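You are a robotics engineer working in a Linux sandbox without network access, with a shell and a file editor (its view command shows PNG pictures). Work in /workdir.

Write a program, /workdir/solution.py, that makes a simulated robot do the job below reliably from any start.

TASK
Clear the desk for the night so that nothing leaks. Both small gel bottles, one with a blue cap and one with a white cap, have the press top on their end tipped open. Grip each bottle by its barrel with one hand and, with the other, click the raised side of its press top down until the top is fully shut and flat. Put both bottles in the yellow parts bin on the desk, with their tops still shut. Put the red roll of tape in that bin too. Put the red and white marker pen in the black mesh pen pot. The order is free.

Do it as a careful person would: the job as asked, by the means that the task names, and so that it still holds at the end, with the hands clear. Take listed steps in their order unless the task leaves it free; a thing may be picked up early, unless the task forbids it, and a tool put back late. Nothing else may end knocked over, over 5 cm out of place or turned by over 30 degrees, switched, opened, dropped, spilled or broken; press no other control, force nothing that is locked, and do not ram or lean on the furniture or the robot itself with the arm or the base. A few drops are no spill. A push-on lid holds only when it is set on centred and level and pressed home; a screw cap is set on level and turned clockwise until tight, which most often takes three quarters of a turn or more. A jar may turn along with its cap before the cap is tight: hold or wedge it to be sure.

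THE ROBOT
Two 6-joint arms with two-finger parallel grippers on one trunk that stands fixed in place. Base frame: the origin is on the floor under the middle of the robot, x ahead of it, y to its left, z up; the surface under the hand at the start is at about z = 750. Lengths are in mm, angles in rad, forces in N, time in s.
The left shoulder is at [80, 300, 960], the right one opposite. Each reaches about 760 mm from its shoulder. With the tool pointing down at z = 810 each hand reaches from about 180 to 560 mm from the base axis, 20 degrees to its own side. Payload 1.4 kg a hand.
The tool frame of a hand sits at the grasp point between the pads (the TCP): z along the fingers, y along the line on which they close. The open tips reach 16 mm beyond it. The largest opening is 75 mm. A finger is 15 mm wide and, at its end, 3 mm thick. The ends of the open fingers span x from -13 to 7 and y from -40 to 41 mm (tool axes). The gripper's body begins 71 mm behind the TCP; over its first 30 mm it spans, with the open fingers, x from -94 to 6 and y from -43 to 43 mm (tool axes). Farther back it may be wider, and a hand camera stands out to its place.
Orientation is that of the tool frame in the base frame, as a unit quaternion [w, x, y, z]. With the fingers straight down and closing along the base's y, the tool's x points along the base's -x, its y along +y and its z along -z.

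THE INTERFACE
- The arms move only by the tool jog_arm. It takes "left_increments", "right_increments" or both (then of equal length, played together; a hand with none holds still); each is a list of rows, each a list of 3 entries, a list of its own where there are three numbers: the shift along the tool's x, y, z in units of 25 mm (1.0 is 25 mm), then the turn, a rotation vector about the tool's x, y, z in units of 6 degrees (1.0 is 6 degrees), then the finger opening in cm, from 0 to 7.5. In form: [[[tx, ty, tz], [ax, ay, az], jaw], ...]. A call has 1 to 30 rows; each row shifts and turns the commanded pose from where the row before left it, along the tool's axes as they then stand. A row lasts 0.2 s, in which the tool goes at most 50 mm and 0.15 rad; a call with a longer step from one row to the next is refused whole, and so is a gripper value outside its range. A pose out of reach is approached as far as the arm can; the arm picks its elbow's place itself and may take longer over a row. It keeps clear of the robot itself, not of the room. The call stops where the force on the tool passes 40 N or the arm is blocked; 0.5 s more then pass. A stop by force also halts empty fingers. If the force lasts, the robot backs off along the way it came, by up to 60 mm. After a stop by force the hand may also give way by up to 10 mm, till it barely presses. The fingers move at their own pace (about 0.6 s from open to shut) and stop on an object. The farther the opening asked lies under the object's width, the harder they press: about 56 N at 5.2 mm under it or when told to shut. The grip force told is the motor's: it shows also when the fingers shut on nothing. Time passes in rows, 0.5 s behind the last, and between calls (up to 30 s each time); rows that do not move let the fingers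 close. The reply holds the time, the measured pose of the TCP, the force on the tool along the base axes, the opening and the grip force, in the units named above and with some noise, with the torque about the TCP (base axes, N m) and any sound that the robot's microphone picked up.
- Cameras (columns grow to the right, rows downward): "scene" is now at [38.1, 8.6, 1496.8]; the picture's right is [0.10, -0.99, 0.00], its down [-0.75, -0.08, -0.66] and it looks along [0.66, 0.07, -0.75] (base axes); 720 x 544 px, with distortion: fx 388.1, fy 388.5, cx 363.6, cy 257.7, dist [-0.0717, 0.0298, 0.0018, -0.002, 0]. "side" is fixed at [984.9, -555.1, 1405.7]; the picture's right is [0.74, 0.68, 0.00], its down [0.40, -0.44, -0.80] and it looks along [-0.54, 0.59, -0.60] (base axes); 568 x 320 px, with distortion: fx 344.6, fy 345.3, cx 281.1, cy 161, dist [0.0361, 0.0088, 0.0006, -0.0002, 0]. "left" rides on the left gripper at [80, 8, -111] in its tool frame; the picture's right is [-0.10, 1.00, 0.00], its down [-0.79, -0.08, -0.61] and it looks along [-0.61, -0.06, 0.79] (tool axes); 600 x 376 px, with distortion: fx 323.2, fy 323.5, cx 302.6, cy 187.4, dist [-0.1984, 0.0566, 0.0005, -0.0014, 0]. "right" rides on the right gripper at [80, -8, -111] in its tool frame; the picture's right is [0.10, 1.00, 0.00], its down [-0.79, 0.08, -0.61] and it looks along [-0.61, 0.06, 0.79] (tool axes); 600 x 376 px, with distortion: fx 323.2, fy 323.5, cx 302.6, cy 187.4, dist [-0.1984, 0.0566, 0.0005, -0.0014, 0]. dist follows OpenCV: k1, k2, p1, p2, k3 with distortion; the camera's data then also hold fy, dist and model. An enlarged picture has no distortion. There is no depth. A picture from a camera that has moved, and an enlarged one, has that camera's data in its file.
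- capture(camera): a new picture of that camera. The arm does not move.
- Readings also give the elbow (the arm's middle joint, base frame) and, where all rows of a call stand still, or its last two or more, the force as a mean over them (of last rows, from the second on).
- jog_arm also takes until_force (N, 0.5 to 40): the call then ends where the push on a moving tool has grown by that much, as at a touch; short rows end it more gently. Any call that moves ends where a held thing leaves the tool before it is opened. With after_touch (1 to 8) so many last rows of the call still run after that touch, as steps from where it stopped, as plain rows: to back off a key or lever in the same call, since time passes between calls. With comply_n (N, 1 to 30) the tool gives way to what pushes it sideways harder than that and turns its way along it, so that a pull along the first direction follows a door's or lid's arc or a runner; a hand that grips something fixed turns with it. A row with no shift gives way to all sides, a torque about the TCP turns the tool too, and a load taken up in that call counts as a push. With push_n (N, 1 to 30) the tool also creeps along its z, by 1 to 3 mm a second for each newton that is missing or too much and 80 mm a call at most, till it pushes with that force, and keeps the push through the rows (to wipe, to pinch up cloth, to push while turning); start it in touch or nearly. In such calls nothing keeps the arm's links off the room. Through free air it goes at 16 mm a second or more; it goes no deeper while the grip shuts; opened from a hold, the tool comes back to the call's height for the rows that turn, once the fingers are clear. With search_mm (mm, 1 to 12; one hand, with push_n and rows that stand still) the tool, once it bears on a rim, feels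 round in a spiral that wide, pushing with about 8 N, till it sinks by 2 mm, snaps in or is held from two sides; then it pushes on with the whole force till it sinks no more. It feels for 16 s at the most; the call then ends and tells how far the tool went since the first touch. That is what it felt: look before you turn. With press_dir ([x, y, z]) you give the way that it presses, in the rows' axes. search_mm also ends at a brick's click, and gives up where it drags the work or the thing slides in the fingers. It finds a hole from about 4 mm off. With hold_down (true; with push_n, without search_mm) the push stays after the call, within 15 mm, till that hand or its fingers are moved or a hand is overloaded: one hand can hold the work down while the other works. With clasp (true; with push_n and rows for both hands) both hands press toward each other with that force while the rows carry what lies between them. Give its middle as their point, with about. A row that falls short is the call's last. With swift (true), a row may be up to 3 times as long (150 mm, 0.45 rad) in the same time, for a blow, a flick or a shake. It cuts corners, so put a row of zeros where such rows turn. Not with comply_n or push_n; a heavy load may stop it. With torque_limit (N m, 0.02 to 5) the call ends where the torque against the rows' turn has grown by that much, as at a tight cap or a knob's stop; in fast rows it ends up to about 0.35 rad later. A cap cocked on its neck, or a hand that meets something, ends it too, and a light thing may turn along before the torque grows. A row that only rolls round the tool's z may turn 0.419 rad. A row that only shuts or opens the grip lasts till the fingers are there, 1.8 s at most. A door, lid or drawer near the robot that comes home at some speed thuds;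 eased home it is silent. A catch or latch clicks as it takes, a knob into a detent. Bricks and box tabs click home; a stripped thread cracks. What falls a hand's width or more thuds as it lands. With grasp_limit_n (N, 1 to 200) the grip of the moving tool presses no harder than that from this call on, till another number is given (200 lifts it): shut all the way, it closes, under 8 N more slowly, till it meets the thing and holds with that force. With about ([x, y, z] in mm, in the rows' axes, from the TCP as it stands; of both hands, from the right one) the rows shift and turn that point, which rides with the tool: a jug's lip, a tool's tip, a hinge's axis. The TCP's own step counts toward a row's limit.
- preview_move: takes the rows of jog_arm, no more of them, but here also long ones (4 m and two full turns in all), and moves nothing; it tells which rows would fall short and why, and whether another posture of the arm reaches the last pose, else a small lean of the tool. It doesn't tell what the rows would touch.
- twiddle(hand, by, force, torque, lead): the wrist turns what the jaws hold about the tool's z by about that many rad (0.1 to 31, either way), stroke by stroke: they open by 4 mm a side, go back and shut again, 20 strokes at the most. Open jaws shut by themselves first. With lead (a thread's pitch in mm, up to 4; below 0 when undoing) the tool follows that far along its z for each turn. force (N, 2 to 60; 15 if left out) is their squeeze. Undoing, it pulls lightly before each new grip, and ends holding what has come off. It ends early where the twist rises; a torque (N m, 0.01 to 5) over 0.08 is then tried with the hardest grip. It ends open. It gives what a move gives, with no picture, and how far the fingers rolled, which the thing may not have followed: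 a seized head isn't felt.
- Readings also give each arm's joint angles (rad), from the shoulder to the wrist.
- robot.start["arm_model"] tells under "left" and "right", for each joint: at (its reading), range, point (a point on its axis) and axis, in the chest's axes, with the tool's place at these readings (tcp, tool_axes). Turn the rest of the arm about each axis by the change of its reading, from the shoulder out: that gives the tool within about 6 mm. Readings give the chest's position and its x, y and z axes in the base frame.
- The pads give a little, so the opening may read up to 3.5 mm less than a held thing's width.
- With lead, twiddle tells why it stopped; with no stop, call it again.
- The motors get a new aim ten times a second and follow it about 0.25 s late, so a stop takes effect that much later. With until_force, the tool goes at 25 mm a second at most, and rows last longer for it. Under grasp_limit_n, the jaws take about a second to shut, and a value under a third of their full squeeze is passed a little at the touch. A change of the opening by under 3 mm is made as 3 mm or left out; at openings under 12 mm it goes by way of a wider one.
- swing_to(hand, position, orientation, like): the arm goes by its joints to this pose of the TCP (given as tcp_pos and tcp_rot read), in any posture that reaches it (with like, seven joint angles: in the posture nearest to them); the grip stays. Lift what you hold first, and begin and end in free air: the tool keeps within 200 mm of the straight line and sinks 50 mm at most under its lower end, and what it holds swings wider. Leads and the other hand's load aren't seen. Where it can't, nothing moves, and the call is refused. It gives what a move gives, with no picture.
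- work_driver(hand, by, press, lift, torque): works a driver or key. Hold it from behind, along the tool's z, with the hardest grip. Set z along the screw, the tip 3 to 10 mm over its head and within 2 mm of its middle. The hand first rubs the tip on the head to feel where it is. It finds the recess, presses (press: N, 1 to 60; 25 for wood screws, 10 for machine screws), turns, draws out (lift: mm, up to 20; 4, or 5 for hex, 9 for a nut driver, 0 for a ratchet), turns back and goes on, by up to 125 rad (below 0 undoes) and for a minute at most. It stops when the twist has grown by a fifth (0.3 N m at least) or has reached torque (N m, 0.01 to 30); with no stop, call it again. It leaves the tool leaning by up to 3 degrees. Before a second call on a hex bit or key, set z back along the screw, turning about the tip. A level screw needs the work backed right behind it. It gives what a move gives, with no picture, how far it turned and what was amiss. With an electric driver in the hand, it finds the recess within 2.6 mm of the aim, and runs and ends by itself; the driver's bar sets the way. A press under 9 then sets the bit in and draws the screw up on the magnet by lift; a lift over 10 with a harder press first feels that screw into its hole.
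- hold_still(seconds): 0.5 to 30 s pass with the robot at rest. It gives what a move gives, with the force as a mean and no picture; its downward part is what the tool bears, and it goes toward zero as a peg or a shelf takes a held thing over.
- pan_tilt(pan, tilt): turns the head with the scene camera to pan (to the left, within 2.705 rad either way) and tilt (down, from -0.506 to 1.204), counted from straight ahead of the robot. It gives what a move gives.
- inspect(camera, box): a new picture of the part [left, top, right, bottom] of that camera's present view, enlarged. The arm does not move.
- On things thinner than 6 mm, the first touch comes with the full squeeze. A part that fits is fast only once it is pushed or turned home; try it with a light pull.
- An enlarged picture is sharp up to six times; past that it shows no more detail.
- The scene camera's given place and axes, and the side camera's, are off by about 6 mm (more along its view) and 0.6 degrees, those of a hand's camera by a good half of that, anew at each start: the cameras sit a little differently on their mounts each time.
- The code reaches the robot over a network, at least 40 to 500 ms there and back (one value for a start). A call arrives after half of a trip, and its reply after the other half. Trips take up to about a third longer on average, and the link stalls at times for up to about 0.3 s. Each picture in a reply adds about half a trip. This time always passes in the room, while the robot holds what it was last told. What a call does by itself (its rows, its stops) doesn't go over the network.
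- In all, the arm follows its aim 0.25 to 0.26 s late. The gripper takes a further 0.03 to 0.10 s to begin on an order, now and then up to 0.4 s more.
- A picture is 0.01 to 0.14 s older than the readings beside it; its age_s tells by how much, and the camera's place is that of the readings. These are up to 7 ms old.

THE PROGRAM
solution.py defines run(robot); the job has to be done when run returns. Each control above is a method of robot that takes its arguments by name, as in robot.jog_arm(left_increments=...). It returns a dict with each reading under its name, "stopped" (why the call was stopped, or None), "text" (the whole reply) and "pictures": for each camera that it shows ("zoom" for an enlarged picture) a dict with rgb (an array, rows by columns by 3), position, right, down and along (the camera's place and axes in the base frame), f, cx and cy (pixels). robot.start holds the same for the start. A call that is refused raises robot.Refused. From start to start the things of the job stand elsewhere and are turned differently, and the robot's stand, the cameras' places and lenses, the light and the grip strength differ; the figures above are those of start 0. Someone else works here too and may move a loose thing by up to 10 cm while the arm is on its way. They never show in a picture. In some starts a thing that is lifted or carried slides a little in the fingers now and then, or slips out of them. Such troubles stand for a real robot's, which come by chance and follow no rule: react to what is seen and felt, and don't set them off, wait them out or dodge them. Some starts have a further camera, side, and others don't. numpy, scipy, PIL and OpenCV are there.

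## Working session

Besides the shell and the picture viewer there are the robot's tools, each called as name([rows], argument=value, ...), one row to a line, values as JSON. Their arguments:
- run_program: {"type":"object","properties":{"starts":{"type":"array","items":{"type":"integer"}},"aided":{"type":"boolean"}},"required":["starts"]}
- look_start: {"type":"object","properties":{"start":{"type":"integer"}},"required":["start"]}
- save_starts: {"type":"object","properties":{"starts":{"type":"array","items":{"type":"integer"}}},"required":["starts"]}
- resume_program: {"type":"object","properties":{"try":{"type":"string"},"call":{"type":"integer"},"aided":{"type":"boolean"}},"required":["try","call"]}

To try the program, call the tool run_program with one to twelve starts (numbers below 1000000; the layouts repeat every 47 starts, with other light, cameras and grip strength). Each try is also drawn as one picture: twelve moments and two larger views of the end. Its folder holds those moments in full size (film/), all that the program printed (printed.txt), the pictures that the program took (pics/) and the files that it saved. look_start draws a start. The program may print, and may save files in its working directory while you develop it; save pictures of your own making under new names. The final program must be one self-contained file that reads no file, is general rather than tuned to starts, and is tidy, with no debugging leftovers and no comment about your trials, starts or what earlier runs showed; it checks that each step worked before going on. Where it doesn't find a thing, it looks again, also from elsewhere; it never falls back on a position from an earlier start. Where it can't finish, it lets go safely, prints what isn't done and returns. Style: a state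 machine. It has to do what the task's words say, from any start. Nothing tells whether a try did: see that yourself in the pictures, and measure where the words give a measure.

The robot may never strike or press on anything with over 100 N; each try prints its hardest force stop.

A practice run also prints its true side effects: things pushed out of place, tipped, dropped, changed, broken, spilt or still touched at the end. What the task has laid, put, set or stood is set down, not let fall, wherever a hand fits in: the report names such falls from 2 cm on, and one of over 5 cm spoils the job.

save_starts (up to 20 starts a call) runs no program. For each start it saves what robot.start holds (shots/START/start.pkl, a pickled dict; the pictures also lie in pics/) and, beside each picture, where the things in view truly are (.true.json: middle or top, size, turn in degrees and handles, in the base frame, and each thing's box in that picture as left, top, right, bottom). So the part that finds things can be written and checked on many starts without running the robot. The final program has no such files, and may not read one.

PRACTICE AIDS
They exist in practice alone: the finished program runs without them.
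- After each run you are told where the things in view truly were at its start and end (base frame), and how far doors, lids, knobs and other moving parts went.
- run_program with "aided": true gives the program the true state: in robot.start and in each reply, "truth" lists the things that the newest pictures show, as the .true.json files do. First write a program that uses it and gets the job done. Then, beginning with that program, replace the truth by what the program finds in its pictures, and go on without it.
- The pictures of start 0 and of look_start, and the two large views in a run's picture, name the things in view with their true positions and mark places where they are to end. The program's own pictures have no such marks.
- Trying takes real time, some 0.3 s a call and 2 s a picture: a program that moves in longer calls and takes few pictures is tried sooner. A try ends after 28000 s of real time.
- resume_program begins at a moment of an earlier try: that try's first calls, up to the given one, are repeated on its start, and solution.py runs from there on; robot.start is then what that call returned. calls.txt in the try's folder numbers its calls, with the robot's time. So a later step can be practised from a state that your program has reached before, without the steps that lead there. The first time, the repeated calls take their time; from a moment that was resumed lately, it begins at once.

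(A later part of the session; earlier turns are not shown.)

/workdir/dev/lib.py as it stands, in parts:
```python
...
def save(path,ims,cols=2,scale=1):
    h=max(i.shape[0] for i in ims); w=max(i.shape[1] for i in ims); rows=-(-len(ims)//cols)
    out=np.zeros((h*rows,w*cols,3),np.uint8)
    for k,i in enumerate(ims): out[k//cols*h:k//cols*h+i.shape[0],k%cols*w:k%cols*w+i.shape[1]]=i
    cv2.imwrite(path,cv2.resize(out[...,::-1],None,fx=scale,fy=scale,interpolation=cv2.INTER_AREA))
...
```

run_program(starts=[158,159,161,162,163,164,165,174,176,182,185,186], aided=false)

```text
start 158: the program ran to its end; ended at 909 s after 527 calls; force stops 0; side effects: none; picture: runs/048_start158/film.png
truly, at the start (base frame, mm): hand gel bottle middle [614.0, -90.0, 794.0], turned 10.0 degrees; blue press top middle [615.0, -90.0, 850.0], turned to 20.0 degrees (shut 0.0, open 20.0); parts bin middle [781.0, 158.0, 812.0], turned 133.0 degrees; nearly empty gel bottle middle [553.0, 174.0, 794.0], turned -91.0 degrees; white press top middle [553.0, 174.0, 850.0], turned to 20.0 degrees (shut 0.0, open 20.0); insulating tape middle [496.0, 79.0, 759.0], turned -98.0 degrees; marker pen middle [718.0, -23.0, 759.0], turned -23.0 degrees; pen pot middle [593.0, 293.0, 799.0], turned 149.0 degrees; rechargeable battery middle [430.0, 400.0, 778.0], turned 140.0 degrees; rechargeable battery middle [404.0, 426.0, 778.0], turned 103.0 degrees; rechargeable battery middle [455.0, 426.0, 778.0], turned 29.0 degrees; rechargeable battery middle [379.0, 451.0, 778.0], turned 66.0 degrees; battery rack middle [417.0, 438.0, 761.0], turned -45.0 degrees; rechargeable battery middle [430.0, 451.0, 778.0], turned -8.0 degrees; rechargeable battery middle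 [404.0, 477.0, 778.0], turned -45.0 degrees; white gel bottle cap middle [553.0, 174.0, 836.0], turned -91.0 degrees
truly, at the end (base frame, mm): hand gel bottle middle [750.0, 99.0, 798.0], turned -89.0 degrees; blue press top middle [750.0, 99.0, 854.0], turned to 0.0 degrees (shut 0.0, open 20.0); parts bin middle [787.0, 167.0, 812.0], turned 135.0 degrees; nearly empty gel bottle middle [780.0, 157.0, 798.0], turned -30.0 degrees; white press top middle [780.0, 157.0, 854.0], turned to 0.0 degrees (shut 0.0, open 20.0); insulating tape middle [849.0, 188.0, 763.0], turned -165.0 degrees; marker pen middle [586.0, 293.0, 818.0], turned 23.0 degrees; pen pot middle [596.0, 302.0, 799.0], turned 155.0 degrees; rechargeable battery middle [404.0, 426.0, 778.0], turned 103.0 degrees; rechargeable battery middle [379.0, 451.0, 778.0], turned 66.0 degrees; rechargeable battery middle [430.0, 400.0, 778.0], turned 140.0 degrees; rechargeable battery middle [430.0, 451.0, 778.0], turned -8.0 degrees; rechargeable battery middle [404.0, 477.0, 778.0], turned -45.0 degrees; rechargeable battery middle [455.0, 426.0, 778.0], turned 29.0 degrees; battery rack middle [417.0, 438.0, 761.0], turned -45.0 degrees; test button middle [513.0, 491.0, 786.0], slid to -0.0 (shut 0.0, open 2.0)
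truly, parts that move: blue press top turns from 0 (shut) to 20 (open) degrees: 20 at the start, -0 to 20 on the way, 0 at the end; white press top turns from 0 (shut) to 20 (open) degrees: 20 at the start, -0 to 20 on the way, 0 at the end; test button slides from 0 (shut) to 2 (open) mm: -0 at the start, -0 to -0 on the way, -0 at the end; battery tester lid turns from 0 (shut) to 125 (open) degrees: -0 at the start, -0 to -0 on the way, -0 at the end
trouble: the left hand did not get to the bin

start 159: the program ran to its end; ended at 765 s after 435 calls; force stops 0; side effects: none; picture: runs/048_start159/film.png
truly, at the start (base frame, mm): hand gel bottle middle [317.0, -174.0, 794.0], turned -20.0 degrees; blue press top middle [317.0, -174.0, 850.0], turned to 20.0 degrees (shut 0.0, open 20.0); parts bin middle [758.0, -132.0, 812.0], turned -67.0 degrees; nearly empty gel bottle middle [336.0, 80.0, 794.0], turned -135.0 degrees; white press top middle [336.0, 80.0, 850.0], turned to 20.0 degrees (shut 0.0, open 20.0); insulating tape middle [458.0, 184.0, 759.0], turned 144.0 degrees; marker pen middle [452.0, -229.0, 759.0], turned -74.0 degrees; pen pot middle [602.0, 62.0, 799.0], turned 87.0 degrees; gel bottle cap middle [317.0, -174.0, 836.0], turned -20.0 degrees; rechargeable battery middle [537.0, 329.0, 778.0], turned 95.0 degrees; rechargeable battery middle [573.0, 329.0, 778.0], turned -16.0 degrees; battery rack middle [555.0, 365.0, 761.0], turned -90.0 degrees; white gel bottle cap middle [336.0, 80.0, 836.0], turned -135.0 degrees; test button middle [660.0, 335.0, 786.0], slid to -0.0 (shut 0.0, open 2.0); circuit board middle [555.0, 545.0, 757.0], turned -90.0 degrees; battery tester middle [692.0, 335.0, 779.0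], turned -90.0 degrees
truly, at the end (base frame, mm): hand gel bottle middle [686.0, -191.0, 798.0], turned -18.0 degrees; blue press top middle [686.0, -191.0, 854.0], turned to 0.0 degrees (shut 0.0, open 20.0); parts bin middle [759.0, -138.0, 812.0], turned -68.0 degrees; nearly empty gel bottle middle [816.0, -125.0, 798.0], turned -167.0 degrees; white press top middle [816.0, -125.0, 854.0], turned to 0.0 degrees (shut 0.0, open 20.0); insulating tape middle [720.0, -143.0, 763.0], turned 108.0 degrees; marker pen middle [661.0, 93.0, 821.0], turned 36.0 degrees; pen pot middle [661.0, 97.0, 799.0], turned 93.0 degrees; rechargeable battery middle [537.0, 401.0, 778.0], turned 21.0 degrees; rechargeable battery middle [537.0, 365.0, 778.0], turned 58.0 degrees; rechargeable battery middle [537.0, 329.0, 778.0], turned 95.0 degrees; rechargeable battery middle [573.0, 401.0, 778.0], turned -90.0 degrees; rechargeable battery middle [573.0, 365.0, 778.0], turned -53.0 degrees; battery rack middle [555.0, 365.0, 761.0], turned -90.0 degrees; rechargeable battery middle [573.0, 329.0, 778.0], turned -16.0 degrees; circuit board middle [555.0, 545.0, 757.0], turned -90.0 degrees
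truly, parts that move: blue press top turns from 0 (shut) to 20 (open) degrees: 20 at the start, -0 to 20 on the way, 0 at the end; white press top turns from 0 (shut) to 20 (open) degrees: 20 at the start, -0 to 20 on the way, 0 at the end; test button slides from 0 (shut) to 2 (open) mm: -0 at the start, -0 to -0 on the way, -0 at the end; battery charger lid turns from 0 (shut) to 125 (open) degrees: -0 at the start, -0 to -0 on the way, -0 at the end; front thumb screw turns from 0 (shut) to 720 (open) degrees: 0 at the start, 0 to 0 on the way, 0 at the end; battery tester lid turns from 0 (shut) to 125 (open) degrees: -0 at the start, -0 to -0 on the way, -0 at the end
trouble: the right hand does not hold the white bottle

start 161: the program ran to its end; ended at 780 s after 490 calls; force stops 0; side effects: none; picture: runs/048_start161/film.png
truly, at the start (base frame, mm): hand gel bottle middle [634.0, -199.0, 794.0], turned -10.0 degrees; blue press top middle [634.0, -200.0, 850.0], turned to 20.0 degrees (shut 0.0, open 20.0); parts bin middle [798.0, 247.0, 812.0], turned -52.0 degrees; nearly empty gel bottle middle [404.0, 16.0, 794.0], turned 58.0 degrees; white press top middle [405.0, 15.0, 850.0], turned to 20.0 degrees (shut 0.0, open 20.0); insulating tape middle [386.0, 153.0, 759.0], turned 18.0 degrees; marker pen middle [629.0, -92.0, 759.0], turned 24.0 degrees; pen pot middle [601.0, 315.0, 799.0], turned 128.0 degrees; rechargeable battery middle [314.0, 355.0, 778.0], turned 29.0 degrees; rechargeable battery middle [289.0, 330.0, 778.0], turned 140.0 degrees; test button middle [371.0, 421.0, 786.0], slid to -0.0 (shut 0.0, open 2.0); rechargeable battery middle [288.0, 380.0, 778.0], turned -8.0 degrees; battery tester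 lid middle [407.0, 457.0, 806.0], turned to -0.0 degrees (shut 0.0, open 125.0); rechargeable battery middle [263.0, 355.0, 778.0], turned 103.0 degrees; battery rack middle [276.0, 368.0, 761.0], turned -45.0 degrees; battery tester middle [394.0, 443.0, 779.0], turned -45.0 degrees
truly, at the end (base frame, mm): hand gel bottle middle [800.0, 242.0, 798.0], turned 35.0 degrees; blue press top middle [800.0, 242.0, 854.0], turned to 0.0 degrees (shut 0.0, open 20.0); parts bin middle [796.0, 238.0, 812.0], turned -53.0 degrees; nearly empty gel bottle middle [725.0, 203.0, 798.0], turned -119.0 degrees; white press top middle [725.0, 203.0, 854.0], turned to 0.0 degrees (shut 0.0, open 20.0); insulating tape middle [778.0, 193.0, 763.0], turned 83.0 degrees; marker pen middle [618.0, 314.0, 820.0], turned -5.0 degrees; pen pot middle [601.0, 315.0, 799.0], turned 128.0 degrees; battery tester lid middle [407.0, 457.0, 806.0], turned to -0.0 degrees (shut 0.0, open 125.0); test button middle [371.0, 421.0, 786.0], slid to -0.0 (shut 0.0, open 2.0); battery tester middle [394.0, 443.0, 779.0], turned -45.0 degrees; rechargeable battery middle [314.0, 355.0, 778.0], turned 29.0 degrees; rechargeable battery middle [288.0, 380.0, 778.0], turned -8.0 degrees; battery charger lid middle [309.0, 542.0, 807.0], turned to -0.0 degrees (shut 0.0, open 125.0); rechargeable battery middle [289.0, 330.0, 778.0], turned 140.0 degrees; rechargeable battery middle [263.0, 406.0, 778.0], turned -45.0 degrees
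truly, parts that move: blue press top turns from 0 (shut) to 20 (open) degrees: 20 at the start, -0 to 20 on the way, 0 at the end; white press top turns from 0 (shut) to 20 (open) degrees: 20 at the start, -0 to 20 on the way, 0 at the end; test button slides from 0 (shut) to 2 (open) mm: -0 at the start, -0 to -0 on the way, -0 at the end; battery tester lid turns from 0 (shut) to 125 (open) degrees: -0 at the start, -0 to -0 on the way, -0 at the end; battery charger lid turns from 0 (shut) to 125 (open) degrees: -0 at the start, -0 to -0 on the way, -0 at the end

start 162: the program ran to its end; ended at 721 s after 455 calls; force stops 0; side effects: none; picture: runs/048_start162/film.png
truly, at the start (base frame, mm): hand gel bottle middle [542.0, -157.0, 794.0], turned -33.0 degrees; blue press top middle [542.0, -157.0, 850.0], turned to 20.0 degrees (shut 0.0, open 20.0); parts bin middle [786.0, 138.0, 812.0], turned -38.0 degrees; nearly empty gel bottle middle [313.0, 121.0, 794.0], turned 88.0 degrees; white press top middle [313.0, 121.0, 850.0], turned to 20.0 degrees (shut 0.0, open 20.0); insulating tape middle [207.0, 269.0, 759.0], turned -51.0 degrees; marker pen middle [605.0, -63.0, 759.0], turned 136.0 degrees; pen pot middle [392.0, 276.0, 799.0], turned -159.0 degrees; rechargeable battery middle [359.0, 400.0, 778.0], turned 140.0 degrees; rechargeable battery middle [385.0, 426.0, 778.0], turned 29.0 degrees; rechargeable battery middle [334.0, 426.0, 778.0], turned 103.0 degrees; rechargeable battery middle [359.0, 451.0, 778.0], turned -8.0 degrees; battery rack middle [346.0, 438.0, 761.0], turned -45.0 degrees; white gel bottle cap middle [313.0, 121.0, 836.0], turned 88.0 degrees; rechargeable battery middle [308.0,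 451.0, 778.0], turned 66.0 degrees; gel bottle cap middle [542.0, -157.0, 836.0], turned -33.0 degrees
truly, at the end (base frame, mm): hand gel bottle middle [799.0, 130.0, 798.0], turned 153.0 degrees; blue press top middle [799.0, 130.0, 854.0], turned to 0.0 degrees (shut 0.0, open 20.0); parts bin middle [782.0, 135.0, 812.0], turned -43.0 degrees; nearly empty gel bottle middle [743.0, 56.0, 798.0], turned 1.0 degrees; white press top middle [743.0, 56.0, 854.0], turned to 0.0 degrees (shut 0.0, open 20.0); insulating tape middle [737.0, 111.0, 763.0], turned -120.0 degrees; marker pen middle [393.0, 266.0, 821.0], turned -63.0 degrees; pen pot middle [392.0, 276.0, 799.0], turned -159.0 degrees; rechargeable battery middle [359.0, 400.0, 778.0], turned 140.0 degrees; rechargeable battery middle [385.0, 426.0, 778.0], turned 29.0 degrees; rechargeable battery middle [334.0, 426.0, 778.0], turned 103.0 degrees; rechargeable battery middle [359.0, 451.0, 778.0], turned -8.0 degrees; test button middle [442.0, 491.0, 786.0], slid to -0.0 (shut 0.0, open 2.0); rechargeable battery middle [308.0, 451.0, 778.0], turned 66.0 degrees; rechargeable battery middle [334.0, 477.0, 778.0], turned -45.0 degrees; battery tester lid middle [478.0, 527.0, 806.0], turned to -0.0 degrees (shut 0.0, open 125.0)
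truly, parts that move: blue press top turns from 0 (shut) to 20 (open) degrees: 20 at the start, -0 to 20 on the way, 0 at the end; white press top turns from 0 (shut) to 20 (open) degrees: 20 at the start, -0 to 20 on the way, 0 at the end; test button slides from 0 (shut) to 2 (open) mm: -0 at the start, -0 to -0 on the way, -0 at the end; battery tester lid turns from 0 (shut) to 125 (open) degrees: -0 at the start, -0 to -0 on the way, -0 at the end
trouble: the blue bottle slid in the right hand

start 163: the program ran to its end; ended at 712 s after 479 calls; force stops 0; side effects: none; picture: runs/048_start163/film.png
truly, at the start (base frame, mm): hand gel bottle middle [687.0, -127.0, 794.0], turned 120.0 degrees; blue press top middle [687.0, -126.0, 850.0], turned to 20.0 degrees (shut 0.0, open 20.0); parts bin middle [727.0, 167.0, 812.0], turned -52.0 degrees; nearly empty gel bottle middle [545.0, 166.0, 794.0], turned 8.0 degrees; white press top middle [545.0, 166.0, 850.0], turned to 20.0 degrees (shut 0.0, open 20.0); insulating tape middle [380.0, 241.0, 759.0], turned 46.0 degrees; marker pen middle [485.0, -6.0, 759.0], turned -177.0 degrees; pen pot middle [631.0, 359.0, 799.0], turned -28.0 degrees; white gel bottle cap middle [545.0, 166.0, 836.0], turned 8.0 degrees; rechargeable battery middle [359.0, 471.0, 778.0], turned 140.0 degrees; rechargeable battery middle [385.0, 496.0, 778.0], turned 29.0 degrees; rechargeable battery middle [334.0, 496.0, 778.0], turned 103.0 degrees; battery rack middle [346.0, 509.0, 761.0], turned -45.0 degrees; rechargeable battery middle [359.0, 522.0, 778.0], turned -8.0 degrees; battery tester middle [464.0, 584.0, 779.0], turned -45.0 degrees; battery tester lid middle [478.0, 598.0,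 806.0], turned to -0.0 degrees (shut 0.0, open 125.0)
truly, at the end (base frame, mm): hand gel bottle middle [702.0, 171.0, 797.0], turned 171.0 degrees; blue press top middle [740.0, 178.0, 837.0], turned to -0.0 degrees (shut 0.0, open 20.0); parts bin middle [688.0, 174.0, 812.0], turned -68.0 degrees; nearly empty gel bottle middle [759.0, 184.0, 799.0], turned -174.0 degrees; white press top middle [761.0, 185.0, 854.0], turned to 0.0 degrees (shut 0.0, open 20.0); insulating tape middle [629.0, 143.0, 763.0], turned 33.0 degrees; marker pen middle [629.0, 340.0, 821.0], turned -99.0 degrees; pen pot middle [633.0, 358.0, 799.0], turned -28.0 degrees; rechargeable battery middle [359.0, 471.0, 778.0], turned 140.0 degrees; rechargeable battery middle [385.0, 496.0, 778.0], turned 29.0 degrees; rechargeable battery middle [334.0, 496.0, 778.0], turned 103.0 degrees; rechargeable battery middle [359.0, 522.0, 778.0], turned -8.0 degrees; rechargeable battery middle [308.0, 522.0, 778.0], turned 66.0 degrees; battery rack middle [346.0, 509.0, 761.0], turned -45.0 degrees; rechargeable battery middle [334.0, 547.0, 778.0], turned -45.0 degrees; test button middle [442.0, 562.0, 786.0], slid to -0.0 (shut 0.0, open 2.0)
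truly, parts that move: blue press top turns from 0 (shut) to 20 (open) degrees: 20 at the start, -0 to 20 on the way, -0 at the end; white press top turns from 0 (shut) to 20 (open) degrees: 20 at the start, -0 to 20 on the way, 0 at the end; battery tester lid turns from 0 (shut) to 125 (open) degrees: -0 at the start, -0 to -0 on the way, -0 at the end; test button slides from 0 (shut) to 2 (open) mm: -0 at the start, -0 to -0 on the way, -0 at the end; battery charger lid turns from 0 (shut) to 125 (open) degrees: -0 at the start, -0 to -0 on the way, -0 at the end
trouble: the white bottle slid in the right hand
trouble: the left arm was stopped: stopped in row 1 (left hand): the held thing left the tool; the commanded pose is now the measured one

start 164: the program ran to its end; ended at 745 s after 470 calls; force stops 0; side effects: none; picture: runs/048_start164/film.png
truly, at the start (base frame, mm): hand gel bottle middle [692.0, -3.0, 794.0], turned -94.0 degrees; blue press top middle [691.0, -3.0, 850.0], turned to 20.0 degrees (shut 0.0, open 20.0); parts bin middle [808.0, 187.0, 812.0], turned -41.0 degrees; nearly empty gel bottle middle [375.0, 84.0, 794.0], turned -106.0 degrees; white press top middle [375.0, 84.0, 850.0], turned to 20.0 degrees (shut 0.0, open 20.0); insulating tape middle [339.0, 310.0, 759.0], turned 44.0 degrees; marker pen middle [523.0, 58.0, 759.0], turned -28.0 degrees; pen pot middle [578.0, 235.0, 799.0], turned -84.0 degrees; rechargeable battery middle [430.0, 400.0, 778.0], turned 140.0 degrees; rechargeable battery middle [404.0, 426.0, 778.0], turned 103.0 degrees; rechargeable battery middle [455.0, 426.0, 778.0], turned 29.0 degrees; rechargeable battery middle [379.0, 451.0, 778.0], turned 66.0 degrees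; battery rack middle [417.0, 438.0, 761.0], turned -45.0 degrees; rechargeable battery middle [430.0, 451.0, 778.0], turned -8.0 degrees; rechargeable battery middle [404.0, 477.0, 778.0], turned -45.0 degrees; white gel bottle cap middle [375.0, 84.0, 836.0], turned -106.0 degrees
truly, at the end (base frame, mm): hand gel bottle middle [765.0, 100.0, 798.0], turned -179.0 degrees; blue press top middle [765.0, 100.0, 854.0], turned to 0.0 degrees (shut 0.0, open 20.0); parts bin middle [806.0, 184.0, 812.0], turned -48.0 degrees; nearly empty gel bottle middle [858.0, 227.0, 798.0], turned 22.0 degrees; white press top middle [858.0, 227.0, 854.0], turned to 0.0 degrees (shut 0.0, open 20.0); insulating tape middle [756.0, 153.0, 763.0], turned 141.0 degrees; marker pen middle [578.0, 234.0, 821.0], turned -75.0 degrees; pen pot middle [578.0, 235.0, 799.0], turned -84.0 degrees; rechargeable battery middle [404.0, 426.0, 778.0], turned 103.0 degrees; rechargeable battery middle [379.0, 451.0, 778.0], turned 66.0 degrees; rechargeable battery middle [430.0, 400.0, 778.0], turned 140.0 degrees; rechargeable battery middle [430.0, 451.0, 778.0], turned -8.0 degrees; rechargeable battery middle [404.0, 477.0, 778.0], turned -45.0 degrees; rechargeable battery middle [455.0, 426.0, 778.0], turned 29.0 degrees; battery rack middle [417.0, 438.0, 761.0], turned -45.0 degrees; test button middle [513.0, 491.0, 786.0], slid to -0.0 (shut 0.0, open 2.0)
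truly, parts that move: blue press top turns from 0 (shut) to 20 (open) degrees: 20 at the start, -0 to 20 on the way, 0 at the end; white press top turns from 0 (shut) to 20 (open) degrees: 20 at the start, -0 to 20 on the way, 0 at the end; test button slides from 0 (shut) to 2 (open) mm: -0 at the start, -0 to -0 on the way, -0 at the end; battery tester lid turns from 0 (shut) to 125 (open) degrees: -0 at the start, -0 to -0 on the way, -0 at the end

start 165: the program ran to its end; ended at 934 s after 551 calls; force stops 0; side effects: none; picture: runs/048_start165/film.png
truly, at the start (base frame, mm): hand gel bottle middle [445.0, -192.0, 794.0], turned -52.0 degrees; blue press top middle [445.0, -192.0, 850.0], turned to 20.0 degrees (shut 0.0, open 20.0); parts bin middle [715.0, -52.0, 812.0], turned 97.0 degrees; nearly empty gel bottle middle [575.0, 80.0, 794.0], turned -127.0 degrees; white press top middle [575.0, 80.0, 850.0], turned to 20.0 degrees (shut 0.0, open 20.0); insulating tape middle [416.0, 347.0, 759.0], turned -7.0 degrees; marker pen middle [496.0, -36.0, 759.0], turned 99.0 degrees; pen pot middle [666.0, 169.0, 799.0], turned 179.0 degrees; gel bottle cap middle [445.0, -192.0, 836.0], turned -52.0 degrees; white gel bottle cap middle [575.0, 80.0, 836.0], turned -127.0 degrees; parts scale middle [580.0, -555.0, 759.0], turned -90.0 degrees; parts scale tare button middle [494.0, -610.0, 769.0], slid to -0.0 (shut 0.0, open 2.0); battery rack middle [705.0, 515.0, 761.0], turned -90.0 degrees; rechargeable battery middle [687.0, 551.0, 778.0], turned 21.0 degrees; large steel washer middle [777.0, 300.0, 752.0], turned -90.0 degrees; rechargeable battery middle [723.0, 551.0, 778.0], turned -90.0 degrees
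truly, at the end (base frame, mm): hand gel bottle middle [717.0, -53.0, 798.0], turned -63.0 degrees; blue press top middle [717.0, -53.0, 854.0], turned to 0.0 degrees (shut 0.0, open 20.0); parts bin middle [714.0, -43.0, 812.0], turned 99.0 degrees; nearly empty gel bottle middle [794.0, -27.0, 798.0], turned -158.0 degrees; white press top middle [794.0, -27.0, 854.0], turned to 0.0 degrees (shut 0.0, open 20.0); insulating tape middle [660.0, -51.0, 763.0], turned 16.0 degrees; marker pen middle [651.0, 178.0, 820.0], turned 155.0 degrees; pen pot middle [666.0, 169.0, 799.0], turned 179.0 degrees; parts scale tare button middle [494.0, -610.0, 769.0], slid to -0.0 (shut 0.0, open 2.0); parts scale middle [580.0, -555.0, 759.0], turned -90.0 degrees; rechargeable battery middle [687.0, 479.0, 778.0], turned 95.0 degrees; rechargeable battery middle [687.0, 515.0, 778.0], turned 58.0 degrees; rechargeable battery middle [687.0, 551.0, 778.0], turned 21.0 degrees
truly, parts that move: blue press top turns from 0 (shut) to 20 (open) degrees: 20 at the start, -0 to 20 on the way, 0 at the end; white press top turns from 0 (shut) to 20 (open) degrees: 20 at the start, -0 to 20 on the way, 0 at the end; parts scale tare button slides from 0 (shut) to 2 (open) mm: -0 at the start, -0 to -0 on the way, -0 at the end; test button slides from 0 (shut) to 2 (open) mm: -0 at the start, -0 to -0 on the way, -0 at the end; front thumb screw turns from 0 (shut) to 720 (open) degrees: 0 at the start, 0 to 0 on the way, 0 at the end

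start 174: the program ran to its end; ended at 1575 s after 932 calls; force stops 0; side effects: none; picture: runs/048_start174/film.png
truly, at the start (base frame, mm): hand gel bottle middle [663.0, -167.0, 794.0], turned 67.0 degrees; blue press top middle [663.0, -167.0, 850.0], turned to 20.0 degrees (shut 0.0, open 20.0); parts bin middle [826.0, 315.0, 812.0], turned -154.0 degrees; nearly empty gel bottle middle [455.0, 28.0, 794.0], turned -127.0 degrees; white press top middle [455.0, 28.0, 850.0], turned to 20.0 degrees (shut 0.0, open 20.0); insulating tape middle [461.0, 161.0, 759.0], turned 88.0 degrees; marker pen middle [525.0, 41.0, 759.0], turned 138.0 degrees; pen pot middle [573.0, 284.0, 799.0], turned -154.0 degrees; rechargeable battery middle [324.0, 436.0, 778.0], turned 140.0 degrees; rechargeable battery middle [349.0, 461.0, 778.0], turned 29.0 degrees; rechargeable battery middle [298.0, 461.0, 778.0], turned 103.0 degrees; rechargeable battery middle [324.0, 486.0, 778.0], turned -8.0 degrees; battery rack middle [311.0, 474.0, 761.0], turned -45.0 degrees; test button middle [407.0, 527.0, 786.0], slid to -0.0 (shut 0.0, open 2.0); rechargeable battery middle [273.0, 486.0, 778.0], turned 66.0 degrees; battery tester middle [429.0, 549.0, 779.0], turned -45.0 degrees
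truly, at the end (base frame, mm): hand gel bottle middle [825.0, 315.0, 798.0], turned -23.0 degrees; blue press top middle [825.0, 315.0, 854.0], turned to 0.0 degrees (shut 0.0, open 20.0); parts bin middle [825.0, 310.0, 812.0], turned -133.0 degrees; nearly empty gel bottle middle [738.0, 342.0, 798.0], turned -92.0 degrees; white press top middle [738.0, 342.0, 854.0], turned to 0.0 degrees (shut 0.0, open 20.0); insulating tape middle [791.0, 358.0, 763.0], turned -12.0 degrees; marker pen middle [566.0, 271.0, 818.0], turned -153.0 degrees; pen pot middle [573.0, 284.0, 799.0], turned -154.0 degrees; rechargeable battery middle [324.0, 436.0, 778.0], turned 140.0 degrees; rechargeable battery middle [349.0, 461.0, 778.0], turned 29.0 degrees; rechargeable battery middle [298.0, 461.0, 778.0], turned 103.0 degrees; rechargeable battery middle [324.0, 486.0, 778.0], turned -8.0 degrees; test button middle [407.0, 527.0, 786.0], slid to -0.0 (shut 0.0, open 2.0); battery tester lid middle [443.0, 563.0, 806.0], turned to -0.0 degrees (shut 0.0, open 125.0); rechargeable battery middle [273.0, 486.0, 778.0], turned 66.0 degrees; rechargeable battery middle [298.0, 512.0, 778.0], turned -45.0 degrees
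truly, parts that move: blue press top turns from 0 (shut) to 20 (open) degrees: 20 at the start, -0 to 20 on the way, 0 at the end; white press top turns from 0 (shut) to 20 (open) degrees: 20 at the start, -0 to 20 on the way, 0 at the end; test button slides from 0 (shut) to 2 (open) mm: -0 at the start, -0 to -0 on the way, -0 at the end; battery tester lid turns from 0 (shut) to 125 (open) degrees: -0 at the start, -0 to -0 on the way, -0 at the end
trouble: the right hand does not hold the white bottle
trouble: the right hand does not hold the white bottle
trouble: the right hand does not hold the white bottle
trouble: the right hand does not hold the white bottle
trouble: the right hand does not hold the white bottle
trouble: the right hand does not hold the white bottle

start 176: the program ran to its end; ended at 1025 s after 533 calls; force stops 0; side effects: none; picture: runs/048_start176/film.png
truly, at the start (base frame, mm): hand gel bottle middle [768.0, -198.0, 794.0], turned 12.0 degrees; blue press top middle [768.0, -198.0, 850.0], turned to 20.0 degrees (shut 0.0, open 20.0); parts bin middle [689.0, 24.0, 812.0], turned -45.0 degrees; nearly empty gel bottle middle [433.0, -91.0, 794.0], turned 54.0 degrees; white press top middle [434.0, -91.0, 850.0], turned to 20.0 degrees (shut 0.0, open 20.0); insulating tape middle [292.0, 155.0, 759.0], turned -126.0 degrees; marker pen middle [517.0, -185.0, 759.0], turned 121.0 degrees; pen pot middle [513.0, 42.0, 799.0], turned 149.0 degrees; rechargeable battery middle [359.0, 330.0, 778.0], turned 140.0 degrees; rechargeable battery middle [385.0, 355.0, 778.0], turned 29.0 degrees; rechargeable battery middle [334.0, 355.0, 778.0], turned 103.0 degrees; rechargeable battery middle [359.0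, 380.0, 778.0], turned -8.0 degrees; battery rack middle [346.0, 368.0, 761.0], turned -45.0 degrees; rechargeable battery middle [308.0, 380.0, 778.0], turned 66.0 degrees; test button middle [442.0, 421.0, 786.0], slid to -0.0 (shut 0.0, open 2.0); rechargeable battery middle [334.0, 406.0, 778.0], turned -45.0 degrees
truly, at the end (base frame, mm): hand gel bottle middle [598.0, 1.0, 798.0], turned 144.0 degrees; blue press top middle [598.0, 1.0, 854.0], turned to 0.0 degrees (shut 0.0, open 20.0); parts bin middle [683.0, 23.0, 812.0], turned -46.0 degrees; nearly empty gel bottle middle [709.0, 40.0, 798.0], turned 137.0 degrees; white press top middle [709.0, 40.0, 854.0], turned to 0.0 degrees (shut 0.0, open 20.0); insulating tape middle [648.0, -17.0, 763.0], turned 145.0 degrees; marker pen middle [515.0, 57.0, 818.0], turned -79.0 degrees; pen pot middle [513.0, 42.0, 799.0], turned 149.0 degrees; battery tester lid middle [478.0, 457.0, 806.0], turned to -0.0 degrees (shut 0.0, open 125.0); test button middle [442.0, 421.0, 786.0], slid to -0.0 (shut 0.0, open 2.0); rechargeable battery middle [359.0, 380.0, 778.0], turned -8.0 degrees; rechargeable battery middle [334.0, 406.0, 778.0], turned -45.0 degrees; rechargeable battery middle [385.0, 355.0, 778.0], turned 29.0 degrees; rechargeable battery middle [334.0, 355.0, 778.0], turned 103.0 degrees; battery charger lid middle [380.0, 542.0, 807.0], turned to -0.0 degrees (shut 0.0, open 125.0); rechargeable battery middle [308.0, 380.0, 778.0], turned 66.0 degrees
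truly, parts that move: blue press top turns from 0 (shut) to 20 (open) degrees: 20 at the start, -0 to 20 on the way, 0 at the end; white press top turns from 0 (shut) to 20 (open) degrees: 20 at the start, -0 to 20 on the way, 0 at the end; test button slides from 0 (shut) to 2 (open) mm: -0 at the start, -0 to -0 on the way, -0 at the end; battery tester lid turns from 0 (shut) to 125 (open) degrees: -0 at the start, -0 to -0 on the way, -0 at the end; battery charger lid turns from 0 (shut) to 125 (open) degrees: -0 at the start, -0 to -0 on the way, -0 at the end

start 182: the program ran to its end; ended at 628 s after 413 calls; force stops 0; side effects: none; picture: runs/048_start182/film.png
truly, at the start (base frame, mm): hand gel bottle middle [628.0, -177.0, 794.0], turned -150.0 degrees; blue press top middle [628.0, -177.0, 850.0], turned to 20.0 degrees (shut 0.0, open 20.0); parts bin middle [815.0, 198.0, 812.0], turned -170.0 degrees; nearly empty gel bottle middle [534.0, 165.0, 794.0], turned -174.0 degrees; white press top middle [534.0, 165.0, 850.0], turned to 20.0 degrees (shut 0.0, open 20.0); insulating tape middle [338.0, 153.0, 759.0], turned 70.0 degrees; marker pen middle [551.0, -63.0, 759.0], turned 129.0 degrees; pen pot middle [573.0, 252.0, 799.0], turned 52.0 degrees; rechargeable battery middle [430.0, 400.0, 778.0], turned 140.0 degrees; rechargeable battery middle [404.0, 426.0, 778.0], turned 103.0 degrees; rechargeable battery middle [455.0, 426.0, 778.0], turned 29.0 degrees; rechargeable battery middle [379.0, 451.0, 778.0], turned 66.0 degrees; battery rack middle [417.0, 438.0, 761.0], turned -45.0 degrees; rechargeable battery middle [430.0, 451.0, 778.0], turned -8.0 degrees; white gel bottle cap middle [534.0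, 165.0, 836.0], turned -174.0 degrees; rechargeable battery middle [404.0, 477.0, 778.0], turned -45.0 degrees
truly, at the end (base frame, mm): hand gel bottle middle [802.0, 191.0, 798.0], turned -64.0 degrees; blue press top middle [802.0, 191.0, 854.0], turned to 0.0 degrees (shut 0.0, open 20.0); parts bin middle [802.0, 196.0, 812.0], turned -152.0 degrees; nearly empty gel bottle middle [845.0, 140.0, 798.0], turned -30.0 degrees; white press top middle [845.0, 140.0, 854.0], turned to 0.0 degrees (shut 0.0, open 20.0); insulating tape middle [797.0, 264.0, 763.0], turned 67.0 degrees; marker pen middle [579.0, 246.0, 821.0], turned 40.0 degrees; pen pot middle [574.0, 253.0, 799.0], turned 52.0 degrees; rechargeable battery middle [404.0, 426.0, 778.0], turned 103.0 degrees; rechargeable battery middle [430.0, 400.0, 778.0], turned 140.0 degrees; rechargeable battery middle [379.0, 451.0, 778.0], turned 66.0 degrees; rechargeable battery middle [430.0, 451.0, 778.0], turned -8.0 degrees; rechargeable battery middle [455.0, 426.0, 778.0], turned 29.0 degrees; rechargeable battery middle [404.0, 477.0, 778.0], turned -45.0 degrees; battery rack middle [417.0, 438.0, 761.0], turned -45.0 degrees; test button middle [513.0, 491.0, 786.0], slid to -0.0 (shut 0.0, open 2.0)
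truly, parts that move: blue press top turns from 0 (shut) to 20 (open) degrees: 20 at the start, -0 to 20 on the way, 0 at the end; white press top turns from 0 (shut) to 20 (open) degrees: 20 at the start, -0 to 20 on the way, 0 at the end; test button slides from 0 (shut) to 2 (open) mm: -0 at the start, -0 to -0 on the way, -0 at the end; battery tester lid turns from 0 (shut) to 125 (open) degrees: -0 at the start, -0 to -0 on the way, -0 at the end

start 185: the program ran to its end; ended at 447 s after 320 calls; force stops 0; side effects: none; picture: runs/048_start185/film.png
truly, at the start (base frame, mm): hand gel bottle middle [536.0, -76.0, 794.0], turned -93.0 degrees; blue press top middle [536.0, -76.0, 850.0], turned to 20.0 degrees (shut 0.0, open 20.0); parts bin middle [812.0, 174.0, 812.0], turned -123.0 degrees; nearly empty gel bottle middle [435.0, -18.0, 794.0], turned 86.0 degrees; white press top middle [435.0, -18.0, 850.0], turned to 20.0 degrees (shut 0.0, open 20.0); insulating tape middle [395.0, 248.0, 759.0], turned 141.0 degrees; marker pen middle [623.0, -32.0, 759.0], turned 87.0 degrees; pen pot middle [575.0, 100.0, 799.0], turned -44.0 degrees; rechargeable battery middle [395.0, 365.0, 778.0], turned 140.0 degrees; rechargeable battery middle [369.0, 390.0, 778.0], turned 103.0 degrees; rechargeable battery middle [420.0, 390.0, 778.0], turned 29.0 degrees; rechargeable battery middle [395.0, 416.0, 778.0], turned -8.0 degrees; battery rack middle [382.0, 403.0, 761.0], turned -45.0 degrees; rechargeable battery middle [344.0, 416.0, 778.0], turned 66.0 degrees; rechargeable battery middle [369.0, 441.0, 778.0], turned -45.0 degrees; test button middle [477.0, 456.0, 786.0], slid to -0.0 (shut 0.0, open 2.0)
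truly, at the end (base frame, mm): hand gel bottle middle [815.0, 178.0, 798.0], turned -27.0 degrees; blue press top middle [815.0, 178.0, 854.0], turned to 0.0 degrees (shut 0.0, open 20.0); parts bin middle [813.0, 178.0, 812.0], turned -121.0 degrees; nearly empty gel bottle middle [756.0, 246.0, 798.0], turned -161.0 degrees; white press top middle [756.0, 246.0, 854.0], turned to 0.0 degrees (shut 0.0, open 20.0); insulating tape middle [759.0, 189.0, 763.0], turned 157.0 degrees; marker pen middle [579.0, 105.0, 821.0], turned 14.0 degrees; pen pot middle [575.0, 100.0, 799.0], turned -44.0 degrees; rechargeable battery middle [369.0, 390.0, 778.0], turned 103.0 degrees; rechargeable battery middle [395.0, 416.0, 778.0], turned -8.0 degrees; rechargeable battery middle [395.0, 365.0, 778.0], turned 140.0 degrees; rechargeable battery middle [344.0, 416.0, 778.0], turned 66.0 degrees; rechargeable battery middle [420.0, 390.0, 778.0], turned 29.0 degrees; rechargeable battery middle [369.0, 441.0, 778.0], turned -45.0 degrees; test button middle [477.0, 456.0, 786.0], slid to -0.0 (shut 0.0, open 2.0); battery rack middle [382.0, 403.0, 761.0], turned -45.0 degrees
truly, parts that move: blue press top turns from 0 (shut) to 20 (open) degrees: 20 at the start, -0 to 20 on the way, 0 at the end; white press top turns from 0 (shut) to 20 (open) degrees: 20 at the start, -0 to 20 on the way, 0 at the end; test button slides from 0 (shut) to 2 (open) mm: -0 at the start, -0 to -0 on the way, -0 at the end; battery tester lid turns from 0 (shut) to 125 (open) degrees: -0 at the start, -0 to -0 on the way, -0 at the end

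start 186: the program ran to its end; ended at 1014 s after 672 calls; force stops 0; side effects: none; picture: runs/048_start186/film.png
truly, at the start (base frame, mm): hand gel bottle middle [722.0, -103.0, 794.0], turned 99.0 degrees; blue press top middle [722.0, -103.0, 850.0], turned to 20.0 degrees (shut 0.0, open 20.0); parts bin middle [728.0, 160.0, 812.0], turned 10.0 degrees; nearly empty gel bottle middle [614.0, -41.0, 794.0], turned 32.0 degrees; white press top middle [614.0, -41.0, 850.0], turned to 20.0 degrees (shut 0.0, open 20.0); insulating tape middle [494.0, 142.0, 759.0], turned 124.0 degrees; marker pen middle [665.0, 0.0, 759.0], turned -45.0 degrees; pen pot middle [561.0, 354.0, 799.0], turned 156.0 degrees; rechargeable battery middle [395.0, 365.0, 778.0], turned 140.0 degrees; rechargeable battery middle [369.0, 390.0, 778.0], turned 103.0 degrees; rechargeable battery middle [420.0, 390.0, 778.0], turned 29.0 degrees; rechargeable battery middle [395.0, 416.0, 778.0], turned -8.0 degrees; battery rack middle [382.0, 403.0, 761.0], turned -45.0 degrees; rechargeable battery middle [344.0, 416.0, 778.0], turned 66.0 degrees; rechargeable battery middle [369.0, 441.0, 778.0], turned -45.0 degrees; test button middle [477.0, 456.0, 786.0], slid to -0.0 (shut 0.0, open 2.0)
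truly, at the end (base frame, mm): hand gel bottle middle [734.0, 143.0, 798.0], turned -75.0 degrees; blue press top middle [734.0, 143.0, 854.0], turned to 0.0 degrees (shut 0.0, open 20.0); parts bin middle [727.0, 166.0, 812.0], turned 19.0 degrees; nearly empty gel bottle middle [722.0, 205.0, 798.0], turned 40.0 degrees; white press top middle [722.0, 205.0, 854.0], turned to 0.0 degrees (shut 0.0, open 20.0); insulating tape middle [769.0, 96.0, 763.0], turned 112.0 degrees; marker pen middle [567.0, 341.0, 819.0], turned 80.0 degrees; pen pot middle [561.0, 354.0, 799.0], turned 156.0 degrees; rechargeable battery middle [369.0, 390.0, 778.0], turned 103.0 degrees; rechargeable battery middle [395.0, 416.0, 778.0], turned -8.0 degrees; rechargeable battery middle [395.0, 365.0, 778.0], turned 140.0 degrees; rechargeable battery middle [420.0, 390.0, 778.0], turned 29.0 degrees; rechargeable battery middle [344.0, 416.0, 778.0], turned 66.0 degrees; rechargeable battery middle [369.0, 441.0, 778.0], turned -45.0 degrees; test button middle [477.0, 456.0, 786.0], slid to -0.0 (shut 0.0, open 2.0); battery rack middle [382.0, 403.0, 761.0], turned -45.0 degrees
truly, parts that move: blue press top turns from 0 (shut) to 20 (open) degrees: 20 at the start, -0 to 20 on the way, 0 at the end; white press top turns from 0 (shut) to 20 (open) degrees: 20 at the start, -0 to 20 on the way, 0 at the end; test button slides from 0 (shut) to 2 (open) mm: -0 at the start, -0 to -0 on the way, -0 at the end; battery tester lid turns from 0 (shut) to 125 (open) degrees: -0 at the start, -0 to -0 on the way, -0 at the end
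```

```bash
cd /workdir
ls runs/048_start174/pics | grep png | sed 's/.png//' | tr '\n' ' '
```

```text
000_left 000_right 000_scene 000_side 002_scene 010_zoom 014_left 019_left 023_left 028_left 035_right 039_right 043_zoom 044_zoom 045_zoom 046_zoom 047_zoom 049_zoom 050_zoom 052_zoom 053_zoom 058_zoom 059_zoom 063_zoom 066_zoom 070_zoom 071_zoom 075_zoom 076_zoom 080_zoom 083_zoom 084_zoom 088_zoom 089_zoom 093_zoom 094_zoom 098_zoom 101_zoom 102_zoom 106_zoom 107_zoom 108_zoom 112_zoom 113_zoom 116_zoom 120_zoom 121_zoom 124_zoom 128_zoom 129_zoom 132_zoom 136_zoom 137_zoom 140_zoom 144_left 158_left 159_zoom 173_left 177_zoom 181_left 182_zoom 226_zoom 230_left 231_zoom 267_zoom 271_left 282_left 301_left 304_zoom 308_right 309_zoom 312_zoom 313_zoom 316_right 338_zoom 339_zoom 340_zoom 344_zoom 345_zoom 348_zoom 349_zoom 350_zoom 353_zoom 356_zoom 360_zoom 363_zoom 366_zoom 369_zoom 372_zoom 375_zoom 379_right 401_zoom 402_zoom 406_left 407_zoom 451_zoom 454_right 476_zoom 477_zoom 478_zoom 481_right 484_right 488_right 491_right 494_zoom 497_right 519_zoom 520_zoom 524_right 544_zoom 545_zoom 549_right 550_zoom 570_zoom 571_zoom 574_right 577_right 580_right 584_zoom 585_zoom 586_zoom 587_zoom 588_zoom 589_zoom 592_left 604_left 613_left 617_zoom 620_left 630_zoom 654_zoom 658_left 659_zoom 701_zoom 704_left 717_left 727_left 730_zoom 733_left 747_left 748_zoom 765_left 768_zoom 769_zoom 772_right 784_right 796_right 799_zoom 803_left 815_left 827_left 830_zoom 833_left 844_zoom 869_zoom 872_left 884_left 895_left 898_zoom 901_left 915_left 916_zoom 935_left 938_zoom 939_zoom 942_left 943_zoom 988_zoom 
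```

View /workdir/runs/048_start174/film.png

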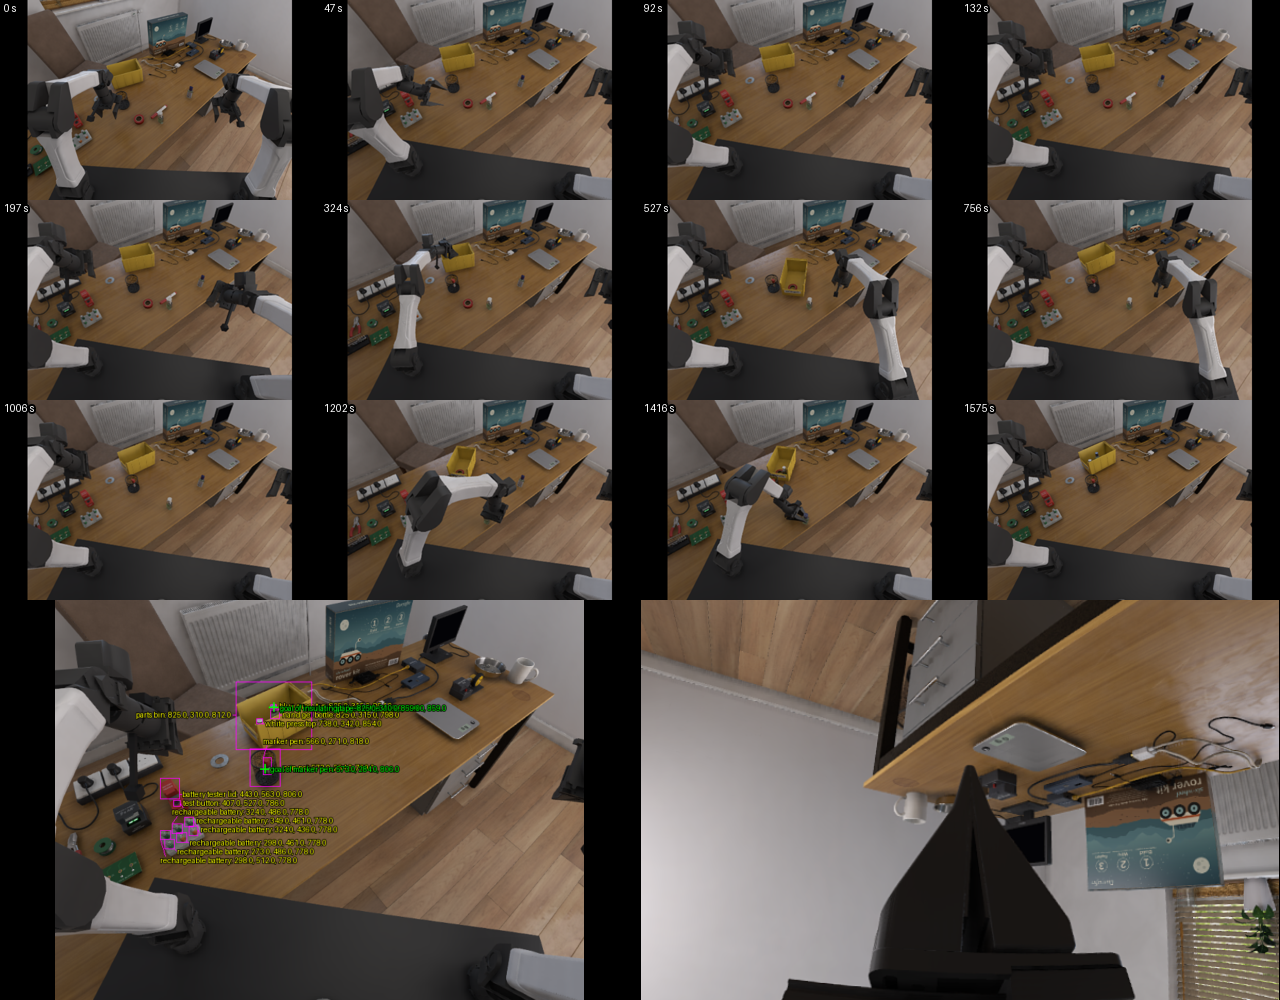

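```bash
cd /workdir && python3 - <<'E'
from PIL import Image, ImageDraw
names=['010_zoom','044_zoom','308_right','316_right','339_zoom','379_right','454_right','497_right','524_right','549_right','580_right','587_zoom']
W,H=380,262
im=Image.new('RGB',(4*W,3*H))
for i,n in enumerate(names):
    a=Image.open(f'runs/048_start174/pics/{n}.png').convert('RGB'); a.thumbnail((W,H)); im.paste(a,((i%4)*W,(i//4)*H)); ImageDraw.Draw(im).text(((i%4)*W+3,(i//4)*H+3),n,fill='cyan')
im.save('view/s174.png')
E
```

```text
(no output)
```

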